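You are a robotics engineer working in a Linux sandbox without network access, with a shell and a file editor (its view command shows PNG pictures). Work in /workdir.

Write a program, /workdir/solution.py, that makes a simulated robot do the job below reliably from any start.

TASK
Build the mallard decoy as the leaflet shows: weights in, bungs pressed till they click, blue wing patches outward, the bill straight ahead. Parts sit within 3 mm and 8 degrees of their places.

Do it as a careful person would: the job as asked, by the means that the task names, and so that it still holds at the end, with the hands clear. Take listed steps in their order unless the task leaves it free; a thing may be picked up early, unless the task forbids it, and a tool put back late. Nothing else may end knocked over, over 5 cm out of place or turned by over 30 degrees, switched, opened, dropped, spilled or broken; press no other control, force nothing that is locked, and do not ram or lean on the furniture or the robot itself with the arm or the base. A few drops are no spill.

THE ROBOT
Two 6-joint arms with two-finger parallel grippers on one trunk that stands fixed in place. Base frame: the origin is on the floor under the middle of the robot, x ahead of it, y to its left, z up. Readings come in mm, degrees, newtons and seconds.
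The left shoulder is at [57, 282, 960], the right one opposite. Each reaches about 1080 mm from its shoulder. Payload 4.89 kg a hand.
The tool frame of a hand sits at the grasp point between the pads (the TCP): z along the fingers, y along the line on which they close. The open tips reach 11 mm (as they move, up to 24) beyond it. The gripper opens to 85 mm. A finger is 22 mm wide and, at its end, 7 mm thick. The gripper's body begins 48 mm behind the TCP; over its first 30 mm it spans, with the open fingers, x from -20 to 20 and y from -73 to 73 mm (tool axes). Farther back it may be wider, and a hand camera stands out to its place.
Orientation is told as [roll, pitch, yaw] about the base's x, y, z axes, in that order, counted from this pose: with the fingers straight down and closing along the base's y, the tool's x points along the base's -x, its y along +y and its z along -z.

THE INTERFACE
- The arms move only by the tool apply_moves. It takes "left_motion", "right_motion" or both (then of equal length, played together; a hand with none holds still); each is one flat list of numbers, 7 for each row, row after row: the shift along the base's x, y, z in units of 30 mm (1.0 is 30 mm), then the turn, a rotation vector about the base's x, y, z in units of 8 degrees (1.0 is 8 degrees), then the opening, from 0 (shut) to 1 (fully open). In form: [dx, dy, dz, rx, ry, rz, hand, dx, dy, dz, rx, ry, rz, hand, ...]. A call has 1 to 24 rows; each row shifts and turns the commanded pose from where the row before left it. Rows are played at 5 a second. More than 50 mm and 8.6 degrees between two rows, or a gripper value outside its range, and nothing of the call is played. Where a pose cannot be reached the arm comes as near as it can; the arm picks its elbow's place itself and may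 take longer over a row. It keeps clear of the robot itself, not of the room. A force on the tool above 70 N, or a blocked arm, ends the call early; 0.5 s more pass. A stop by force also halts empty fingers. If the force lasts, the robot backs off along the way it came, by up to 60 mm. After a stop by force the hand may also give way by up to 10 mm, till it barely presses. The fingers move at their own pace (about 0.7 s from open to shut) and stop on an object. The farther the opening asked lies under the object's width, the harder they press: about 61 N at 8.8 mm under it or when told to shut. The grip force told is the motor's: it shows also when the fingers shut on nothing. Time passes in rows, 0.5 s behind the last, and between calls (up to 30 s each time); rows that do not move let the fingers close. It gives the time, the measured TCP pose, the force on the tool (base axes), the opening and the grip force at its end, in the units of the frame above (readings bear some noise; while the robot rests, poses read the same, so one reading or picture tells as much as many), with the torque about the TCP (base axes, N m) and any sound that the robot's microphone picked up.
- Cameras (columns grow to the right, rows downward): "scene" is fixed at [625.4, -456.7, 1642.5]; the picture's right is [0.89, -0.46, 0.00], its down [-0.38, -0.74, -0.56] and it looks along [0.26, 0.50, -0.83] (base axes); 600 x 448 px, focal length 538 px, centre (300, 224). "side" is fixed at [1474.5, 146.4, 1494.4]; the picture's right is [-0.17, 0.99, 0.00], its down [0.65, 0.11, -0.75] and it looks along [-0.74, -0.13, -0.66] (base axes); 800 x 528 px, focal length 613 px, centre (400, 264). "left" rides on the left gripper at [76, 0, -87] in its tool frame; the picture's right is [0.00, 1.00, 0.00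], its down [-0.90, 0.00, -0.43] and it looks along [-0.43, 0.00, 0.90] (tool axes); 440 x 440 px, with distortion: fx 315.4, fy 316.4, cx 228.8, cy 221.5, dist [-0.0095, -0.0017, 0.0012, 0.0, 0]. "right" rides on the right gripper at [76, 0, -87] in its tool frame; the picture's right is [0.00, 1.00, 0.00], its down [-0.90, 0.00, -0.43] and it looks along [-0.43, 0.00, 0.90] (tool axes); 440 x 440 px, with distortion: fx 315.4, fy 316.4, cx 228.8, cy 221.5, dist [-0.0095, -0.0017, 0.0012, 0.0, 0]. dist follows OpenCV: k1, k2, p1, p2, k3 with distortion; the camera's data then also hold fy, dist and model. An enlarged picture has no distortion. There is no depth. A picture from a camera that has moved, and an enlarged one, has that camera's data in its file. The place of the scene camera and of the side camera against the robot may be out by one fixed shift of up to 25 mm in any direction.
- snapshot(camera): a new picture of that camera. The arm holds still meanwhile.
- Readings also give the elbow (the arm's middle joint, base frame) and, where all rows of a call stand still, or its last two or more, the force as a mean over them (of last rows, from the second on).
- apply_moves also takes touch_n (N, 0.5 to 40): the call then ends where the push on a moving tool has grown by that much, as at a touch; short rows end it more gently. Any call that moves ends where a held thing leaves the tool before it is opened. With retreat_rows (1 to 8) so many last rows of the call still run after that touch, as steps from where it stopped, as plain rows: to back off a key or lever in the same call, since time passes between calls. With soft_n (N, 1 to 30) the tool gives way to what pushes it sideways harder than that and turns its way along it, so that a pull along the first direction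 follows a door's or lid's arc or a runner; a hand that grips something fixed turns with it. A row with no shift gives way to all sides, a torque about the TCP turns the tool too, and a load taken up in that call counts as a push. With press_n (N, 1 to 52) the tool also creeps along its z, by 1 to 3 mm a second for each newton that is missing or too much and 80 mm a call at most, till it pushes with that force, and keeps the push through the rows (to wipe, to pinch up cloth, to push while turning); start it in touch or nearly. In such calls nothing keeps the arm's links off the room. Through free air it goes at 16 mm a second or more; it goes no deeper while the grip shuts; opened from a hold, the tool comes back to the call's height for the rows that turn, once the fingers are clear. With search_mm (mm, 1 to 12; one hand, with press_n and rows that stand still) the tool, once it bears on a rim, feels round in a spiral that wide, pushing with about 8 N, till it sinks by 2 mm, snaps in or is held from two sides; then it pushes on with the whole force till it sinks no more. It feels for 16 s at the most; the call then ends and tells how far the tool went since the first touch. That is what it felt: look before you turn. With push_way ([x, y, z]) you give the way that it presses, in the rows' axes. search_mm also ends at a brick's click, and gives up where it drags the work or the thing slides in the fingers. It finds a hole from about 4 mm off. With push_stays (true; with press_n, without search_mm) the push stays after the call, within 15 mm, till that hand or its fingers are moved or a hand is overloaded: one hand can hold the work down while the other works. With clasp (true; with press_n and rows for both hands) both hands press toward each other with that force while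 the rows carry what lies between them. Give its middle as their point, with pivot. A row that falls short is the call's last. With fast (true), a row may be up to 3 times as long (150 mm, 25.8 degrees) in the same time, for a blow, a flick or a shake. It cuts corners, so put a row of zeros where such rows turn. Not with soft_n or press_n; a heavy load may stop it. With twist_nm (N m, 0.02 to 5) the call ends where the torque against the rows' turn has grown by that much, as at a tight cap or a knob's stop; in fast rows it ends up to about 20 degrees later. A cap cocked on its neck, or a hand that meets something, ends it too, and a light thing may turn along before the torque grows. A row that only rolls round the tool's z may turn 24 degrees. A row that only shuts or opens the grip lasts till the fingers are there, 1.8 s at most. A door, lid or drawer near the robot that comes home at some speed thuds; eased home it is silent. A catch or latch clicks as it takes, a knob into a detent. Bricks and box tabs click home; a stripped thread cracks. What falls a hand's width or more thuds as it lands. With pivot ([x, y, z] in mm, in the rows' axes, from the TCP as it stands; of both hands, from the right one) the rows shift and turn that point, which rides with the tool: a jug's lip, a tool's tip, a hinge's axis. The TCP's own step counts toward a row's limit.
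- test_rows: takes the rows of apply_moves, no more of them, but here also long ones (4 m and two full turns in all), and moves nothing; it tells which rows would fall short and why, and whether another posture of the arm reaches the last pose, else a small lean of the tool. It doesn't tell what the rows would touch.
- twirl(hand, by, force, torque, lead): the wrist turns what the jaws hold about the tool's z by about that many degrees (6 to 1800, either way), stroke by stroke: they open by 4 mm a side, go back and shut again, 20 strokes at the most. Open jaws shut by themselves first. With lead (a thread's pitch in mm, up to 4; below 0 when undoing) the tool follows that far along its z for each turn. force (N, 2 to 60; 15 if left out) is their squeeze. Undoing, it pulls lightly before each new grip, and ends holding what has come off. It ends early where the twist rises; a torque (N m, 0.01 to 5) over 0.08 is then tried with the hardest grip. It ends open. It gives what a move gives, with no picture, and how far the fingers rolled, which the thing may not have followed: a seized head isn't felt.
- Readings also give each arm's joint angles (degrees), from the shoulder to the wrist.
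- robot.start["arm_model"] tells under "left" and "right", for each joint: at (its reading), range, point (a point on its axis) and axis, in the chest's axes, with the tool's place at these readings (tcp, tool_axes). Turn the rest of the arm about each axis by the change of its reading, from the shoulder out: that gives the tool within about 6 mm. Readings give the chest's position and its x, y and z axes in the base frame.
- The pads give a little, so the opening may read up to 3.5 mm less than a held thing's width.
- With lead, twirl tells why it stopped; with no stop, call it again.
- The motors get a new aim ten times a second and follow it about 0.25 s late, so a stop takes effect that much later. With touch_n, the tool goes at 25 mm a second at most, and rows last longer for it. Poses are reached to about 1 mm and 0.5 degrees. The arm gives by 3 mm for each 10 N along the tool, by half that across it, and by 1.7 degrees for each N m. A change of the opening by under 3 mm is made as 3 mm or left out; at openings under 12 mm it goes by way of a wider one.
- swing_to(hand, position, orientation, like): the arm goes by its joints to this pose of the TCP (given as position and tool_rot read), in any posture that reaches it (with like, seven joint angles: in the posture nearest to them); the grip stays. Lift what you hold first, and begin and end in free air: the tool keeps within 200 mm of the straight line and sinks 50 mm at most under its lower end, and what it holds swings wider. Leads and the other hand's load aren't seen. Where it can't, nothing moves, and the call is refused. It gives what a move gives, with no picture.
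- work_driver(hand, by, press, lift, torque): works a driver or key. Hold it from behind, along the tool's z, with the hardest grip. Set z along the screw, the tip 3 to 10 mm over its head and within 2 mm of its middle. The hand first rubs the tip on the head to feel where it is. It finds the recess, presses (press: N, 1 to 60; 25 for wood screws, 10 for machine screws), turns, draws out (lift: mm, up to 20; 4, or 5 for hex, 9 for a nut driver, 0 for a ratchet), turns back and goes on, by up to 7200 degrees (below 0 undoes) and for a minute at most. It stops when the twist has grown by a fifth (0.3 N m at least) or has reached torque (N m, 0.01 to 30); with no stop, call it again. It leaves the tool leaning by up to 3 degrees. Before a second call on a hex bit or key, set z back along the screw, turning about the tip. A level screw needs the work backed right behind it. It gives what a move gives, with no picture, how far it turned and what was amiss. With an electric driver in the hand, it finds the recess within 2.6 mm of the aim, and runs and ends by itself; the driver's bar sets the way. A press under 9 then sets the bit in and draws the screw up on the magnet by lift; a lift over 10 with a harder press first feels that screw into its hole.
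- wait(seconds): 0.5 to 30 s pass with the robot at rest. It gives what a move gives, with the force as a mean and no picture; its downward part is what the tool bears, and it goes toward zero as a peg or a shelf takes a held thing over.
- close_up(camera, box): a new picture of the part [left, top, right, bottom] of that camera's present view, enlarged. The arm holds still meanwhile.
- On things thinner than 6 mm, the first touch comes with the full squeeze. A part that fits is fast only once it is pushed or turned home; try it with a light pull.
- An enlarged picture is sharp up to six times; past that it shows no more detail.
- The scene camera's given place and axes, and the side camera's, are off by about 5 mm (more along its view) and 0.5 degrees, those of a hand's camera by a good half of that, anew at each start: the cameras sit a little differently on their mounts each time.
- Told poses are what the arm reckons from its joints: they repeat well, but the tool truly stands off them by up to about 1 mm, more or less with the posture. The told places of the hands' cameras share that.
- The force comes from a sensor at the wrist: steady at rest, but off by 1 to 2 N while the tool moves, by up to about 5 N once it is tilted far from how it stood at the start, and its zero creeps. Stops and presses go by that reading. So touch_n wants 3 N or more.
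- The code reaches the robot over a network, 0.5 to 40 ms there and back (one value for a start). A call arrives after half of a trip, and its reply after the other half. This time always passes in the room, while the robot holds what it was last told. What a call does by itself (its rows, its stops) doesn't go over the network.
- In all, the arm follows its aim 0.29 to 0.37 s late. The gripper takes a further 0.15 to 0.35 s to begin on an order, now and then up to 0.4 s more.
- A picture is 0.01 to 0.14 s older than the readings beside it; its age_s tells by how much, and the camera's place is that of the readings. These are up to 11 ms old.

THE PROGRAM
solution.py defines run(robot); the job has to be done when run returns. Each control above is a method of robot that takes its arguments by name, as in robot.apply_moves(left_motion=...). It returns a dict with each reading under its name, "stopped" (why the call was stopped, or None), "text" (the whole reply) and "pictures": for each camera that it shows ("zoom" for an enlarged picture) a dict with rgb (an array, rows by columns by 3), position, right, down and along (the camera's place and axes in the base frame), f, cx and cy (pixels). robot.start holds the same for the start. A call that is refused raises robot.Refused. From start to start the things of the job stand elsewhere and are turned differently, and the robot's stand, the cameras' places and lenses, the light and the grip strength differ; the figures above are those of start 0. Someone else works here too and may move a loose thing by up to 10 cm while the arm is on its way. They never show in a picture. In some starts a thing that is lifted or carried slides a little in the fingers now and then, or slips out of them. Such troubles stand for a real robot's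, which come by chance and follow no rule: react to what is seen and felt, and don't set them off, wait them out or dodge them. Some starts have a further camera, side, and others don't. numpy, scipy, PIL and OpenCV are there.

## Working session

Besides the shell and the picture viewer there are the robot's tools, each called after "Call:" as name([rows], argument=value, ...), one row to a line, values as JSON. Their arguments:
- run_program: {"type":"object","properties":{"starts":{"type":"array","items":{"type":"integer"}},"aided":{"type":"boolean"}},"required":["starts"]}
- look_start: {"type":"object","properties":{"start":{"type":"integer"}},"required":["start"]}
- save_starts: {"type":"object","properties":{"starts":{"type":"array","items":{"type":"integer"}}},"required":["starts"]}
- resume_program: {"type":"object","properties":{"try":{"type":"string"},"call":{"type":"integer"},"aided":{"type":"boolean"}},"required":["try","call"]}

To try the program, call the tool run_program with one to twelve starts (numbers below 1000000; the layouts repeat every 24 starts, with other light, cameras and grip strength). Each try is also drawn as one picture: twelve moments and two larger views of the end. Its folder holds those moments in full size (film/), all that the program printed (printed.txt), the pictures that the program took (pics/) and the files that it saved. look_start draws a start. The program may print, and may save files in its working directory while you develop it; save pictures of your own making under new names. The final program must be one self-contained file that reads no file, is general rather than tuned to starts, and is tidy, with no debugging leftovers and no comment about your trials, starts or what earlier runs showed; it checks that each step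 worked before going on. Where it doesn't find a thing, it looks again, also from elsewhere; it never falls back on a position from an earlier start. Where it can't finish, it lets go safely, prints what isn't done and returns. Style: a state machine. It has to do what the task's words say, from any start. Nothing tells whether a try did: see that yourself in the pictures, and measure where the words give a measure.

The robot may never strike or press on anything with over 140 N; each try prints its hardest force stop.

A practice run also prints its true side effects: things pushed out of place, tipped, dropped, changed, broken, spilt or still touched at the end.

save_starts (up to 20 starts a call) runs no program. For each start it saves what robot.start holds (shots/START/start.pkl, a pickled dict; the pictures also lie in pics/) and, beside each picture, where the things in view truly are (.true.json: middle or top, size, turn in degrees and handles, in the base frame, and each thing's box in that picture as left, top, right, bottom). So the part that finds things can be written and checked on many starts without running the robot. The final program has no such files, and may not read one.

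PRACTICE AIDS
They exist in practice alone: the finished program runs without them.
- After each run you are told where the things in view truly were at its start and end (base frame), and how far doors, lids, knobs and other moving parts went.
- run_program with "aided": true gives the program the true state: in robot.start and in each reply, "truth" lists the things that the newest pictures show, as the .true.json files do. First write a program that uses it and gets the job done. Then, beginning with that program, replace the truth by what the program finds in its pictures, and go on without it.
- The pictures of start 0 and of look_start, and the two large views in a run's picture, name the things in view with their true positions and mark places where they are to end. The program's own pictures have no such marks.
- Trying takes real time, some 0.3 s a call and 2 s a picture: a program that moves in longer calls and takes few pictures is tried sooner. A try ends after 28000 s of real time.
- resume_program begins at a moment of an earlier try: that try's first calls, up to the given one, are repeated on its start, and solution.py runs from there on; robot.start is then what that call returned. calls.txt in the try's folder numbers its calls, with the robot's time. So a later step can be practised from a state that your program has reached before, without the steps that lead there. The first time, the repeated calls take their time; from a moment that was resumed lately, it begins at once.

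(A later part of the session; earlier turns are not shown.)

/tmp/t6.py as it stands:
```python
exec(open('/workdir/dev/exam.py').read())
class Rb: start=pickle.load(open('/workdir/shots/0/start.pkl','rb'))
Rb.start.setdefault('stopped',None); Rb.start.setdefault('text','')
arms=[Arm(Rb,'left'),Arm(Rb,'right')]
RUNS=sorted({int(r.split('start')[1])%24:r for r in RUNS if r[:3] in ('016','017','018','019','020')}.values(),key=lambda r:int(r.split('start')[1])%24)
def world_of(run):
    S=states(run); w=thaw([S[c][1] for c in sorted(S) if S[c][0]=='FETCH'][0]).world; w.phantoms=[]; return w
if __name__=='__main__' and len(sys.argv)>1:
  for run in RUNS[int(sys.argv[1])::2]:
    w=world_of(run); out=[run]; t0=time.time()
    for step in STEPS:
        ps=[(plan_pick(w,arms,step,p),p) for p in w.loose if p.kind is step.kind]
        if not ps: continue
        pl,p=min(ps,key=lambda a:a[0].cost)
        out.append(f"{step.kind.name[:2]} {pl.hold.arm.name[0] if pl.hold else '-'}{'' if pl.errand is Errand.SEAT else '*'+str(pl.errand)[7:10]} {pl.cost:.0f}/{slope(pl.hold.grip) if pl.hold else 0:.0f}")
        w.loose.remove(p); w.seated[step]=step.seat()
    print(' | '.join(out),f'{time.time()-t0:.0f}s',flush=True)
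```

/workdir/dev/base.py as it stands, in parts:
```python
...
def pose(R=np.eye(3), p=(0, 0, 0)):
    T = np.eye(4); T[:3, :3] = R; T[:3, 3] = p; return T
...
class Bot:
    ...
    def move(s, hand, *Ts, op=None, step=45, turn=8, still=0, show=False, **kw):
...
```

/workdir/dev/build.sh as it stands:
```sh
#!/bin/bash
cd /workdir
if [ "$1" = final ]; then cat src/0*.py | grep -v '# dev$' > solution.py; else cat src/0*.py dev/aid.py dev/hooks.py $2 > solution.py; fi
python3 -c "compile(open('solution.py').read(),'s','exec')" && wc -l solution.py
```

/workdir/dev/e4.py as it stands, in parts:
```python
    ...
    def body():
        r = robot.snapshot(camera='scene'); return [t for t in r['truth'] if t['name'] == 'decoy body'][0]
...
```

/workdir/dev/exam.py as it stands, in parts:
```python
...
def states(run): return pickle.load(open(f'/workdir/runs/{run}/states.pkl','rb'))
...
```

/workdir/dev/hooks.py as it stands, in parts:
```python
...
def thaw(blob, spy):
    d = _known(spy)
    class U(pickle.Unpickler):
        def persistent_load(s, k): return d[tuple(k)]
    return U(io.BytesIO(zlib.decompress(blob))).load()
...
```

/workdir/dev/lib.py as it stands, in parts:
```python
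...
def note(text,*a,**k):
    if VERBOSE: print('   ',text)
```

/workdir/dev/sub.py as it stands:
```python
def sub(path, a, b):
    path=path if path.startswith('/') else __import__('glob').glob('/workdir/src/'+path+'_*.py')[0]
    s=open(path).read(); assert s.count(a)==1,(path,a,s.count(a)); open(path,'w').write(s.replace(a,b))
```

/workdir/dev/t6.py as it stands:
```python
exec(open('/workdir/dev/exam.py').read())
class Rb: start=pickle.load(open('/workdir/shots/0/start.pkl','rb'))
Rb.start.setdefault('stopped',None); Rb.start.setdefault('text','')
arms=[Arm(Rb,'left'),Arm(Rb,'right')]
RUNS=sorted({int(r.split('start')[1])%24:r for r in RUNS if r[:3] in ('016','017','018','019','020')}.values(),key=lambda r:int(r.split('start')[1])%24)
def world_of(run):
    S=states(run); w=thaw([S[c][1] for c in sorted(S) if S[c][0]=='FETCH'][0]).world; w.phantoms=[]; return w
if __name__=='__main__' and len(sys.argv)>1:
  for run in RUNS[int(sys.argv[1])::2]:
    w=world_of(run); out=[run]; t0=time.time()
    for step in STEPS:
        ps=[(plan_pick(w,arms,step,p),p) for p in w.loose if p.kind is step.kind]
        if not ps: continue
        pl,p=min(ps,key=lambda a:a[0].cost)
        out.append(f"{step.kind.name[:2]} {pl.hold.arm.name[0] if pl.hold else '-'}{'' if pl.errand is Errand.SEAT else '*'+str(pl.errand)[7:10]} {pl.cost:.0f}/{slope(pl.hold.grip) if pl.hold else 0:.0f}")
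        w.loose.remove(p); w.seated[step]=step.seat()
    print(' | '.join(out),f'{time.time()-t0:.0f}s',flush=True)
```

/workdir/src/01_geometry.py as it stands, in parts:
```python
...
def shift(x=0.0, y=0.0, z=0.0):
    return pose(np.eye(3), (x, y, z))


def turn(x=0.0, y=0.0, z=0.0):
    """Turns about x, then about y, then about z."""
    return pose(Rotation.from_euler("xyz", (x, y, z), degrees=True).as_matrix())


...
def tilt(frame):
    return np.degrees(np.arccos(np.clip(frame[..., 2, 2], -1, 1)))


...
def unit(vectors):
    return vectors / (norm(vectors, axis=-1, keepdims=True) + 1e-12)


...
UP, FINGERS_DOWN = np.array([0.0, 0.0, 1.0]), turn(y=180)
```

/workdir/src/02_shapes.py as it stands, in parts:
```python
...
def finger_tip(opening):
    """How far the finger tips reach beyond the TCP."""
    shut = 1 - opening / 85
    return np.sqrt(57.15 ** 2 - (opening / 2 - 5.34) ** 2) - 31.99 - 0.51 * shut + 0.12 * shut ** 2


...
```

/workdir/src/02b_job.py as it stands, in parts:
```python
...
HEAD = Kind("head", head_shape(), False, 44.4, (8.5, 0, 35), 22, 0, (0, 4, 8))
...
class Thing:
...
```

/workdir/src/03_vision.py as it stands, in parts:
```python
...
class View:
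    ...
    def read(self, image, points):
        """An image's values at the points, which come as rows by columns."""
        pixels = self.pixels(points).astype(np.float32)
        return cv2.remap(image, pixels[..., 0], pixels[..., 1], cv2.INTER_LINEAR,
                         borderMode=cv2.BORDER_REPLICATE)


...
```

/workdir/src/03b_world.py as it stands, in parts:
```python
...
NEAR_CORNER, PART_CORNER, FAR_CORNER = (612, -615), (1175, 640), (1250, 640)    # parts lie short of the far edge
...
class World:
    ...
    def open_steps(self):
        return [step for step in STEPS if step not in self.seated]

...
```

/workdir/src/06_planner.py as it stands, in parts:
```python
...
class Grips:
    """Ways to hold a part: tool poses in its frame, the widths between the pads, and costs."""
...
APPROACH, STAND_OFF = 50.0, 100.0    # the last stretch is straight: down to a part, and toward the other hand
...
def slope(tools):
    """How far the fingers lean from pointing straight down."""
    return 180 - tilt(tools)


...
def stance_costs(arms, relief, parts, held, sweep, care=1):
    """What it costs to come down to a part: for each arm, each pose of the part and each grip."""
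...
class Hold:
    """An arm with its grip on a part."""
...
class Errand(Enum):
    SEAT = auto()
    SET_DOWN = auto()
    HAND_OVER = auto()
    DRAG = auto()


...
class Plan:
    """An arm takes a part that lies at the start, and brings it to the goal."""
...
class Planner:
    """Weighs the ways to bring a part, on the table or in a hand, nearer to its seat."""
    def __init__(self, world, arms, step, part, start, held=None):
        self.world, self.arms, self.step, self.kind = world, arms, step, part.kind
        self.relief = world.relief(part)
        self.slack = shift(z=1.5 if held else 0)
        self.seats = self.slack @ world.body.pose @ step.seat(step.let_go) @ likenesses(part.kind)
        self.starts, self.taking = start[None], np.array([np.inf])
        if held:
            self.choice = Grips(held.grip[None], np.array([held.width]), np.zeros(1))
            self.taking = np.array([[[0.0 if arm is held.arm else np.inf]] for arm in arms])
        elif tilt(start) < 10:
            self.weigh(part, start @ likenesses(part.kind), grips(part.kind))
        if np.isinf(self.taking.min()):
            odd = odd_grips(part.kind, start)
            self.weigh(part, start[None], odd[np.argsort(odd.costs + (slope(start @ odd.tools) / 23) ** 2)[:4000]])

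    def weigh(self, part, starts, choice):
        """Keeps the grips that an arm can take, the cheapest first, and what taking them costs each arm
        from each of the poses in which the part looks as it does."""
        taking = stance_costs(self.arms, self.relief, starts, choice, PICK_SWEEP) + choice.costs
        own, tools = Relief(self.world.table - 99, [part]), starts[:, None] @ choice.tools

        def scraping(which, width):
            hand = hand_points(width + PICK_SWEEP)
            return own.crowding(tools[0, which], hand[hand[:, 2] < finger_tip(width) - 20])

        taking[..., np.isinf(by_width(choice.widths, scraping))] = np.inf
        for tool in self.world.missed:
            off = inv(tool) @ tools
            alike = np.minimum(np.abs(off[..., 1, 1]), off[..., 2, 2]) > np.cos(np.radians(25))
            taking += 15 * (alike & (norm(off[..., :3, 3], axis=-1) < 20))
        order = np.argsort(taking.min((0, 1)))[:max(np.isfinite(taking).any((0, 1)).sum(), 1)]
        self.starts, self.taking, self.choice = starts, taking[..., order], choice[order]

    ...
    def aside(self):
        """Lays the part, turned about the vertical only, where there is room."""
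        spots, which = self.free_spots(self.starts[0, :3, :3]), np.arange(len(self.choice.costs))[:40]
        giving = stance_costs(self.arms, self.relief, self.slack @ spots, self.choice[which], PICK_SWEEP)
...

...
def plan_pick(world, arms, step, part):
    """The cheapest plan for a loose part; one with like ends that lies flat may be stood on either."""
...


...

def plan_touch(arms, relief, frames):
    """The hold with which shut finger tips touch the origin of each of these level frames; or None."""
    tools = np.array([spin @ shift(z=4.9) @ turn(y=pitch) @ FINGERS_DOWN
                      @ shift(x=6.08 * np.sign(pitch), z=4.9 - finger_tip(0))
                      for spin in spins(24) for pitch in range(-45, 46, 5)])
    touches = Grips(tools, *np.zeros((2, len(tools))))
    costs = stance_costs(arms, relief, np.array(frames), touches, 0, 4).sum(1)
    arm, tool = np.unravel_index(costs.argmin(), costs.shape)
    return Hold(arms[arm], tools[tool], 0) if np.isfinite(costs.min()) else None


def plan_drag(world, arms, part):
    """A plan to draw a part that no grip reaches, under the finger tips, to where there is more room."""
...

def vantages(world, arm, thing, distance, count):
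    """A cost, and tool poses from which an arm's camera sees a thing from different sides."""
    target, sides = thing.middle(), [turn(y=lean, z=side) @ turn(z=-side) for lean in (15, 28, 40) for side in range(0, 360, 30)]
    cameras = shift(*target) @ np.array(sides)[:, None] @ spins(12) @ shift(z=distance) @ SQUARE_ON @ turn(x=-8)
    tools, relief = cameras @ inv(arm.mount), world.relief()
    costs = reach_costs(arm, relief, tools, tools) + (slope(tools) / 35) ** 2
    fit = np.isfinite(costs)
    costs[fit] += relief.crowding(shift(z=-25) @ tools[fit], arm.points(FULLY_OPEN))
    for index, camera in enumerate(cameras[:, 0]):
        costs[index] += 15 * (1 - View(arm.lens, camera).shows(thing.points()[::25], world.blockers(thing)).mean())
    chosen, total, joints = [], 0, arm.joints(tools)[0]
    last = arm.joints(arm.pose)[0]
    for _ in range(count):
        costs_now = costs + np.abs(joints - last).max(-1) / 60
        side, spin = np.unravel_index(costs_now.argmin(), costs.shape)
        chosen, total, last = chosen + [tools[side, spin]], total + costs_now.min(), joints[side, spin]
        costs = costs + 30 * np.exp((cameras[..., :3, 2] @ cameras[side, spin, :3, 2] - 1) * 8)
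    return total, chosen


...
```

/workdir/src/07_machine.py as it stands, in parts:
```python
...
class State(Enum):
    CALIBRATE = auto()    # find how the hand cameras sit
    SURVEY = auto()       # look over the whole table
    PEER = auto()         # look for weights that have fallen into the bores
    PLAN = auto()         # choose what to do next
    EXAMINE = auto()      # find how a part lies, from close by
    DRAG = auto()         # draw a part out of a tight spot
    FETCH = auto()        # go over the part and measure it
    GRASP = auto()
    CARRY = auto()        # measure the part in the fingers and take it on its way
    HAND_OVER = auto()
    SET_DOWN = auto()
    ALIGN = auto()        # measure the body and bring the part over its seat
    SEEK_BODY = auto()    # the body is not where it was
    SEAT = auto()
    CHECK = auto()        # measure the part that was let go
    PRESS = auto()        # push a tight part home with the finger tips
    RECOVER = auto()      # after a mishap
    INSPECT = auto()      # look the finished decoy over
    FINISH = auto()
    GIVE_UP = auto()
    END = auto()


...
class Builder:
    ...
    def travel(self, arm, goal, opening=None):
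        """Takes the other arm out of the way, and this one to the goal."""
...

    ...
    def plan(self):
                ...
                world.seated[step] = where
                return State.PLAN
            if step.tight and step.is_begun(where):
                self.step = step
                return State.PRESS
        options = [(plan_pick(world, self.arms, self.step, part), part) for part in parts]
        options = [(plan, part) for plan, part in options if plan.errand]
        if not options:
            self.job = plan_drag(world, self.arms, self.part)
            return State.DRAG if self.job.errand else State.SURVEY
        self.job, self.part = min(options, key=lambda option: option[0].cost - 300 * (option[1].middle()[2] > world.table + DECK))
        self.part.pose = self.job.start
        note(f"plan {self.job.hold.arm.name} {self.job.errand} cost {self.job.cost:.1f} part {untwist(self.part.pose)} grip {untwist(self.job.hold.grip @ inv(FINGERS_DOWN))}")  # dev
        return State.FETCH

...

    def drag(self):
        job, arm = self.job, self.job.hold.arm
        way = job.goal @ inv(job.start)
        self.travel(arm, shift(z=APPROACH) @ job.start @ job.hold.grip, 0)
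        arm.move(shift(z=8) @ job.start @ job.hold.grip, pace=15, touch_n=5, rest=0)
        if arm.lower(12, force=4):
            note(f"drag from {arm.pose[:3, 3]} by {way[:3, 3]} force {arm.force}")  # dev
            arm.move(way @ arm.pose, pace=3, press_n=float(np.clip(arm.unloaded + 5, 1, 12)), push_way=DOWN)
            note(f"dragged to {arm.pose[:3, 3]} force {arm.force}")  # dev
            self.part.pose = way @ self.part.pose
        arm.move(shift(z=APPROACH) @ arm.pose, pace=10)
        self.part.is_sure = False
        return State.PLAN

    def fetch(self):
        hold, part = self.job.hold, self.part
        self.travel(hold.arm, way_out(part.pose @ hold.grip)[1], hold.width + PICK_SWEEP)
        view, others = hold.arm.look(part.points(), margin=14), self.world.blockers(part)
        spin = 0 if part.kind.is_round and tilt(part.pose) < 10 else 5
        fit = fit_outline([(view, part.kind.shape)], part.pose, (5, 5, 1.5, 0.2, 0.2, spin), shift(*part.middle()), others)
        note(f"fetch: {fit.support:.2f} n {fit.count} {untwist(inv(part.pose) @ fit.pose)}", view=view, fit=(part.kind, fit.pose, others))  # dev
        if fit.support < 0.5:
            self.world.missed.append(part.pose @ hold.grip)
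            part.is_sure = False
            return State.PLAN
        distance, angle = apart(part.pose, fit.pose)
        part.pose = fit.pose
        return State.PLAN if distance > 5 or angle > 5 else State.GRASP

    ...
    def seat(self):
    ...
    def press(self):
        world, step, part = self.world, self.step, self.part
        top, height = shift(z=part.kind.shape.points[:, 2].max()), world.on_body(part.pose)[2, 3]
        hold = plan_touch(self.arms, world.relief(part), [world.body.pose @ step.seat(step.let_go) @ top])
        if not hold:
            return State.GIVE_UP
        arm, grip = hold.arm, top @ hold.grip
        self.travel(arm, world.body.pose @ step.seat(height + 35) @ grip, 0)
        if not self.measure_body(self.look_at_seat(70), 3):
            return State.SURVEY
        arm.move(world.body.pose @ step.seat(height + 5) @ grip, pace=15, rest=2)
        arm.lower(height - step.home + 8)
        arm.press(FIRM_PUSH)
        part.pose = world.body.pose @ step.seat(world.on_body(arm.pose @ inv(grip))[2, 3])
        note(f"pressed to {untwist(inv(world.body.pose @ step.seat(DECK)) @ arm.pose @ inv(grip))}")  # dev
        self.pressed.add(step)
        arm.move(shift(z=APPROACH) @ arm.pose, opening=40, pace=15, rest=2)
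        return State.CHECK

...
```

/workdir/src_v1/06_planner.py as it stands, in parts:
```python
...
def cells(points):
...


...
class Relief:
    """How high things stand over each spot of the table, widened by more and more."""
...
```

View /tmp/m.png

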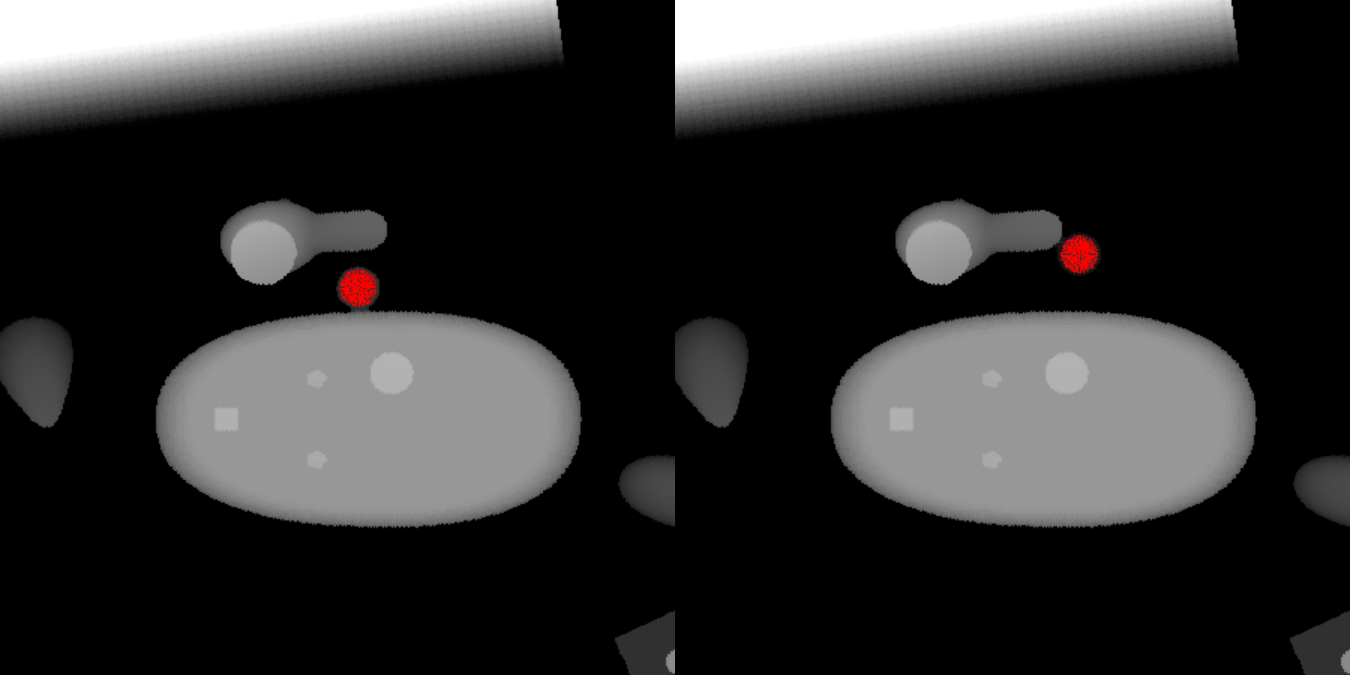

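```bash
cd /workdir; cat dev/sub.py; cp -r src /tmp/src_before_push; cat > /tmp/e1.py <<'E'
exec(open('/workdir/dev/sub.py').read())
s=open('/workdir/src/06_planner.py').read()
a=s.index('def plan_touch('); b=s.index('def vantages(')
new='''def plan_touch(arms, *stops):
    """The hold with which shut finger tips stand on a level frame at each stop; or None.
    A stop is such a frame and the relief that the hand has to keep clear of there."""
    tools = np.array([spin @ shift(z=4.9) @ turn(y=pitch) @ FINGERS_DOWN
                      @ shift(x=6.08 * np.sign(pitch), z=4.9 - finger_tip(0))
                      for spin in spins(24) for pitch in range(-45, 46, 5)])
    touches = Grips(tools, *np.zeros((2, len(tools))))
    costs = sum(stance_costs(arms, relief, frame[None], touches, 0, 4)[:, 0] for frame, relief in stops)
    arm, tool = np.unravel_index(costs.argmin(), costs.shape)
    return Hold(arms[arm], tools[tool], 0) if np.isfinite(costs.min()) else None


def plan_push(world, arms, step, part):
    """A plan to push a part that no grip reaches, with the shut finger tips, to where one does."""
    relief, with_part, points = world.relief(part), world.relief(), part.points()
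    room, middle = relief.room(points[:, 2].min() + 3), (points.min(0) + points.max(0)) / 2
    plans = [Plan(np.inf)]
    for length in (40, 80, 120):
        for way in spins(16)[:, :3, 0]:
            blocked = [np.mean(room[cells(points + way * along)] == 0) for along in range(0, length + 1, 10)]
            if max(blocked) > blocked[0] + 0.08 or (middle + way * length)[0] < NEAR_CORNER[0] + 50:
                continue
            back = middle + way * np.min((points - middle) @ way)
            start, midway, goal = (shift(*back + way * along) for along in (-18, length / 2, length - 8))
            hold = plan_touch(arms, (start, with_part), (midway, relief), (goal, relief))
            if hold:
                taking = Planner(world, arms, step, part, shift(*way * length) @ part.pose).taking.min()
                cost = min(taking, 100) - min(room[cells(points + way * length)].min(), 40) / 4
                plans.append(Plan(cost + slope(hold.grip) / 10, Errand.PUSH, hold, start, goal))
        if min(plans).cost < 20:
            break
    return min(plans)


'''
open('/workdir/src/06_planner.py','w').write(s[:a]+new+s[b:])
sub('06','    DRAG = auto()','    PUSH = auto()')
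sub('06','own, tools = Relief(self.world.table - 99, [part]), starts[:, None] @ choice.tools','own, tools = Relief(self.world.table - 99, [Thing(self.kind, starts[0])]), starts[:, None] @ choice.tools')
sub('06','self.weigh(part, start @ likenesses','self.weigh(start @ likenesses')
sub('06','self.weigh(part, start[None]','self.weigh(start[None]')
sub('06','def weigh(self, part, starts, choice)','def weigh(self, starts, choice)')
sub('07','    DRAG = auto()         # draw a part out of a tight spot','    PUSH = auto()         # push a part out of a tight spot')
sub('07','''            self.job = plan_drag(world, self.arms, self.part)
            return State.DRAG if''','''            self.job = plan_push(world, self.arms, self.step, self.part)
            return State.PUSH if''')
s=open('/workdir/src/07_machine.py').read()
a=s.index('    def drag(self)'); b=s.index('    def fetch(self)')
new='''    def push(self):
        job, arm, part = self.job, self.job.hold.arm, self.part
        start, goal = job.start @ job.hold.grip, job.goal @ job.hold.grip
        self.travel(arm, shift(z=APPROACH) @ start, 0)
        if arm.move(start, pace=5, touch_n=5):
            arm.move(goal, pace=5, touch_n=8)
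            way = arm.pose[:3, 3] - start[:3, 3]
            note(f"pushed from {start[:3, 3]} by {way} force {arm.force} {arm.stopped}")  # dev
            part.pose = shift(*unit(way) * max(norm(way) - 10, 0)) @ part.pose
            arm.move(shift(*-8 * unit(way)) @ arm.pose, pace=10, rest=0)
        arm.move(shift(z=APPROACH) @ arm.pose, pace=10)
        part.is_sure = False
        return State.PLAN

'''
open('/workdir/src/07_machine.py','w').write(s[:a]+new+s[b:])
sub('07','hold = plan_touch(self.arms, world.relief(part), [world.body.pose @ step.seat(step.let_go) @ top])','hold = plan_touch(self.arms, (world.body.pose @ step.seat(step.let_go) @ top, world.relief(part)))')
E
python3 /tmp/e1.py; dev/build.sh dev; head -20 dev/show.py; cat > /tmp/n.py <<'E'
exec(open('/tmp/t6.py').read())
class _E:
    pass
for run,call in (('020_start51',170),('020_start57',328),('020_start60',509)):
    b=thaw(states(run)[call][1]); w=b.world; step=w.open_steps()[0]
    part=[p for p in w.loose if p.kind is step.kind][0]; t0=time.time()
    pl=plan_push(w,b.arms,step,part); print(run,part.middle(),pl.errand,pl.cost,pl.hold and (pl.hold.arm.name,pl.start[:3,3],pl.goal[:3,3]-pl.start[:3,3],slope(pl.hold.grip)),time.time()-t0)
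E
OMP_NUM_THREADS=1 python3 /tmp/n.py
```

```text
def sub(path, a, b):
    path=path if path.startswith('/') else __import__('glob').glob('/workdir/src/'+path+'_*.py')[0]
    s=open(path).read(); assert s.count(a)==1,(path,a,s.count(a)); open(path,'w').write(s.replace(a,b))
2348 solution.py
# show.py RUN i j k ... : overlays of records
exec(open('/workdir/dev/lib.py').read())
ALL = {k.name:k for k in (BODY, LEAFLET, BLOCK, WEIGHT, BUNG, TAIL, LEFT_WING, RIGHT_WING, DOWEL, RING, HEAD)}
def view_of(r):
    return View(dict(rgb=cv2.imdecode(r['png'],1),f=r['f'],cx=r['cx'],cy=r['cy']),r['camera'],[(hand_shape(round(r['opening'])),r['tool'])])
def load(run): return pickle.load(open(glob.glob(f'/workdir/runs/*{run}')[-1]+'/records.pkl','rb'))
if __name__=='__main__':
    R=load(sys.argv[1]); ims=[]; labs=[]
    for a in sys.argv[2:]:
        r=R[int(a.rstrip('r'))]; v=view_of(r)
        ims.append(overlay(v,ALL[r['fit'][0]].shape,r['fit'][1],[(ALL[n].shape,w) for n,w in r['fit'][2]]) if r['fit'] and a[-1]!='r' else v.image.astype(np.uint8)); labs.append(a+' '+r['text'][:40])
    mont(ims,'/tmp/m.png',min(len(ims),3 if len(ims) in (5,6,9) else 4),600 if len(ims)<7 else 480,labs)
020_start51 [951.9    2.87 751.11] None inf None 1.2539536952972412
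020_start57 [ 759.08 -393.11  750.27] Errand.PUSH -0.3821138816027251 ('right', array([ 761.21, -472.97,  755.5 ]), array([ 0., 50.,  0.]), np.float64(4.999999999999915)) 13.191670417785645
020_start60 [894.38  55.81 805.83] None inf None 4.6538074016571045
```

```bash
cd /workdir; cat > /tmp/q.py <<'E'
exec(open('/tmp/t6.py').read())
for run,call in (('020_start51',170),('021_start51',258),('021_start51',366)):
    b=thaw(states(run)[call][1]); w=b.world; step=w.open_steps()[0]
    part=[p for p in w.loose if p.kind is step.kind][0]
    relief, with_part, points = w.relief(part), w.relief(), part.points()
    room, middle = relief.room(points[:, 2].min() + 3), (points.min(0) + points.max(0)) / 2
    print(run,call,middle,points[:,2].max(),tilt(part.pose))
    for way in spins(16)[:, :3, 0]:
        blocked = [np.mean(room[cells(points + way * along)] == 0) for along in range(0, 81, 10)]
        back = middle + way * np.min((points - middle) @ way)
        out=[]
        for dz in (0,3,6):
            start, midway, goal = (shift(*back + way * along+UP*dz) for along in (-18, 20, 32))
            out.append(''.join('+' if plan_touch(b.arms,*s) else '-' for s in ([(start,with_part)],[(midway,relief)],[(goal,relief)],[(start,with_part),(midway,relief),(goal,relief)])))
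        print(way.round(1),np.round(blocked,2),out)
E
OMP_NUM_THREADS=1 python3 /tmp/q.py
```

```text
020_start51 170 [950.61   3.49 752.41] 765.1532027158421 69.49286239205288
[1. 0. 0.] [0.07 0.   0.22 0.68 1.   0.65 0.19 0.   0.  ] ['----', '----', '----']
[0.9 0.4 0. ] [0.07 0.   0.21 0.66 1.   0.9  0.53 0.18 0.01] ['----', '----', '----']
[0.7 0.7 0. ] [0.07 0.   0.14 0.58 0.99 1.   1.   0.96 0.56] ['----', '----', '----']
[0.4 0.9 0. ] [0.07 0.   0.05 0.32 0.61 0.84 0.91 0.88 0.65] ['----', '----', '----']
[0. 1. 0.] [0.07 0.06 0.03 0.01 0.   0.   0.   0.   0.  ] ['----', '----', '----']
[-0.4  0.9  0. ] [0.07 0.17 0.31 0.43 0.53 0.62 0.69 0.74 0.76] ['+---', '+---', '+---']
[-0.7  0.7  0. ] [0.07 0.32 0.63 0.91 1.   1.   1.   1.   1.  ] ['----', '----', '----']
[-0.9  0.4  0. ] [0.07 0.42 0.84 1.   1.   1.   1.   1.   1.  ] ['----', '----', '----']
[-1.  0.  0.] [0.07 0.47 0.93 1.   1.   1.   1.   1.   1.  ] ['----', '----', '----']
[-0.9 -0.4  0. ] [0.07 0.45 0.89 1.   1.   1.   1.   1.   1.  ] ['----', '----', '----']
[-0.7 -0.7  0. ] [0.07 0.35 0.7  0.99 1.   1.   1.   1.   1.  ] ['----', '----', '----']
[-0.4 -0.9  0. ] [0.07 0.2  0.39 0.57 0.75 0.93 1.   1.   1.  ] ['----', '----', '----']
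[-0. -1.  0.] [0.07 0.08 0.09 0.09 0.08 0.08 0.07 0.05 0.03] ['----', '----', '----']
[ 0.4 -0.9  0. ] [0.07 0.01 0.   0.   0.   0.   0.   0.   0.  ] ['----', '--+-', '--+-']
[ 0.7 -0.7  0. ] [0.07 0.   0.   0.18 0.33 0.22 0.05 0.   0.  ] ['----', '----', '----']
[ 0.9 -0.4  0. ] [0.07 0.   0.13 0.55 0.91 0.86 0.36 0.05 0.  ] ['----', '----', '----']Traceback (most recent call last):
  File "/tmp/q.py", line 3, in <module>
    b=thaw(states(run)[call][1]); w=b.world; step=w.open_steps()[0]
  File "<string>", line 12, in thaw
AttributeError: type object 'Errand' has no attribute 'DRAG'
```

```bash
cd /workdir; cat > /tmp/q.py <<'E'
exec(open('/tmp/t6.py').read())
for run,call in (('020_start51',170),):
    b=thaw(states(run)[call][1]); w=b.world; step=w.open_steps()[0]
    part=[p for p in w.loose if p.kind is step.kind][0]
    head=[p for p in w.loose if p.kind is HEAD][0]
    pl=Planner(w,b.arms,step,head,head.pose).aside(); print(pl.errand,pl.cost,pl.goal[:3,3],head.is_sure)
    w.loose.remove(head)
    print(plan_pick(w,b.arms,step,part).errand); t0=time.time()
    pl=plan_push(w,b.arms,step,part); print(run,part.middle(),pl.errand,pl.cost,pl.hold and (pl.hold.arm.name,pl.start[:3,3],pl.goal[:3,3]-pl.start[:3,3],slope(pl.hold.grip)),time.time()-t0)
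    relief, with_part, points = w.relief(part), w.relief(), part.points()
    room, middle = relief.room(points[:, 2].min() + 3), (points.min(0) + points.max(0)) / 2
    print(run,call,middle,points[:,2].max(),tilt(part.pose))
    for way in spins(16)[:, :3, 0]:
        blocked = [np.mean(room[cells(points + way * along)] == 0) for along in range(0, 81, 10)]
        back = middle + way * np.min((points - middle) @ way)
        out=[]
        for dz in (0,3,6):
            start, midway, goal = (shift(*back + way * along+UP*dz) for along in (-18, 20, 32))
            out.append(''.join('+' if plan_touch(b.arms,*s) else '-' for s in ([(start,with_part)],[(midway,relief)],[(goal,relief)],[(start,with_part),(midway,relief),(goal,relief)])))
        print(way.round(1),np.round(blocked,2),out)
E
OMP_NUM_THREADS=1 python3 /tmp/q.py
```

```text
Errand.SET_DOWN 19.066752077445887 [706.92 215.4  739.43] True
None
020_start51 [951.9    2.87 751.11] None inf None 3.449151039123535
020_start51 170 [950.61   3.49 752.41] 765.1532027158421 69.49286239205288
[1. 0. 0.] [0.07 0.   0.   0.   0.   0.   0.   0.   0.  ] ['--+-', '--+-', '--+-']
[0.9 0.4 0. ] [0.07 0.   0.   0.   0.   0.   0.   0.   0.  ] ['--+-', '--+-', '--+-']
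[0.7 0.7 0. ] [0.07 0.   0.   0.   0.   0.   0.   0.   0.  ] ['--+-', '--+-', '--+-']
[0.4 0.9 0. ] [0.07 0.   0.   0.   0.   0.   0.   0.   0.  ] ['----', '--+-', '--+-']
[0. 1. 0.] [0.07 0.06 0.03 0.01 0.   0.   0.   0.   0.  ] ['----', '----', '----']
[-0.4  0.9  0. ] [0.07 0.17 0.31 0.43 0.53 0.62 0.69 0.74 0.76] ['+---', '+---', '+---']
[-0.7  0.7  0. ] [0.07 0.32 0.63 0.91 1.   1.   1.   1.   1.  ] ['+---', '+---', '+---']
[-0.9  0.4  0. ] [0.07 0.42 0.84 1.   1.   1.   1.   1.   1.  ] ['+---', '+---', '+---']
[-1.  0.  0.] [0.07 0.47 0.93 1.   1.   1.   1.   1.   1.  ] ['+---', '+---', '+---']
[-0.9 -0.4  0. ] [0.07 0.45 0.89 1.   1.   1.   1.   1.   1.  ] ['+---', '+---', '+---']
[-0.7 -0.7  0. ] [0.07 0.35 0.7  0.99 1.   1.   1.   1.   1.  ] ['+---', '+---', '+---']
[-0.4 -0.9  0. ] [0.07 0.2  0.39 0.57 0.75 0.93 1.   1.   1.  ] ['+---', '+---', '+---']
[-0. -1.  0.] [0.07 0.08 0.09 0.09 0.08 0.08 0.07 0.05 0.03] ['----', '----', '----']
[ 0.4 -0.9  0. ] [0.07 0.01 0.   0.   0.   0.   0.   0.   0.  ] ['----', '--+-', '--+-']
[ 0.7 -0.7  0. ] [0.07 0.   0.   0.   0.   0.   0.   0.   0.  ] ['--+-', '--+-', '--+-']
[ 0.9 -0.4  0. ] [0.07 0.   0.   0.   0.   0.   0.   0.   0.  ] ['--+-', '--+-', '--+-']
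```

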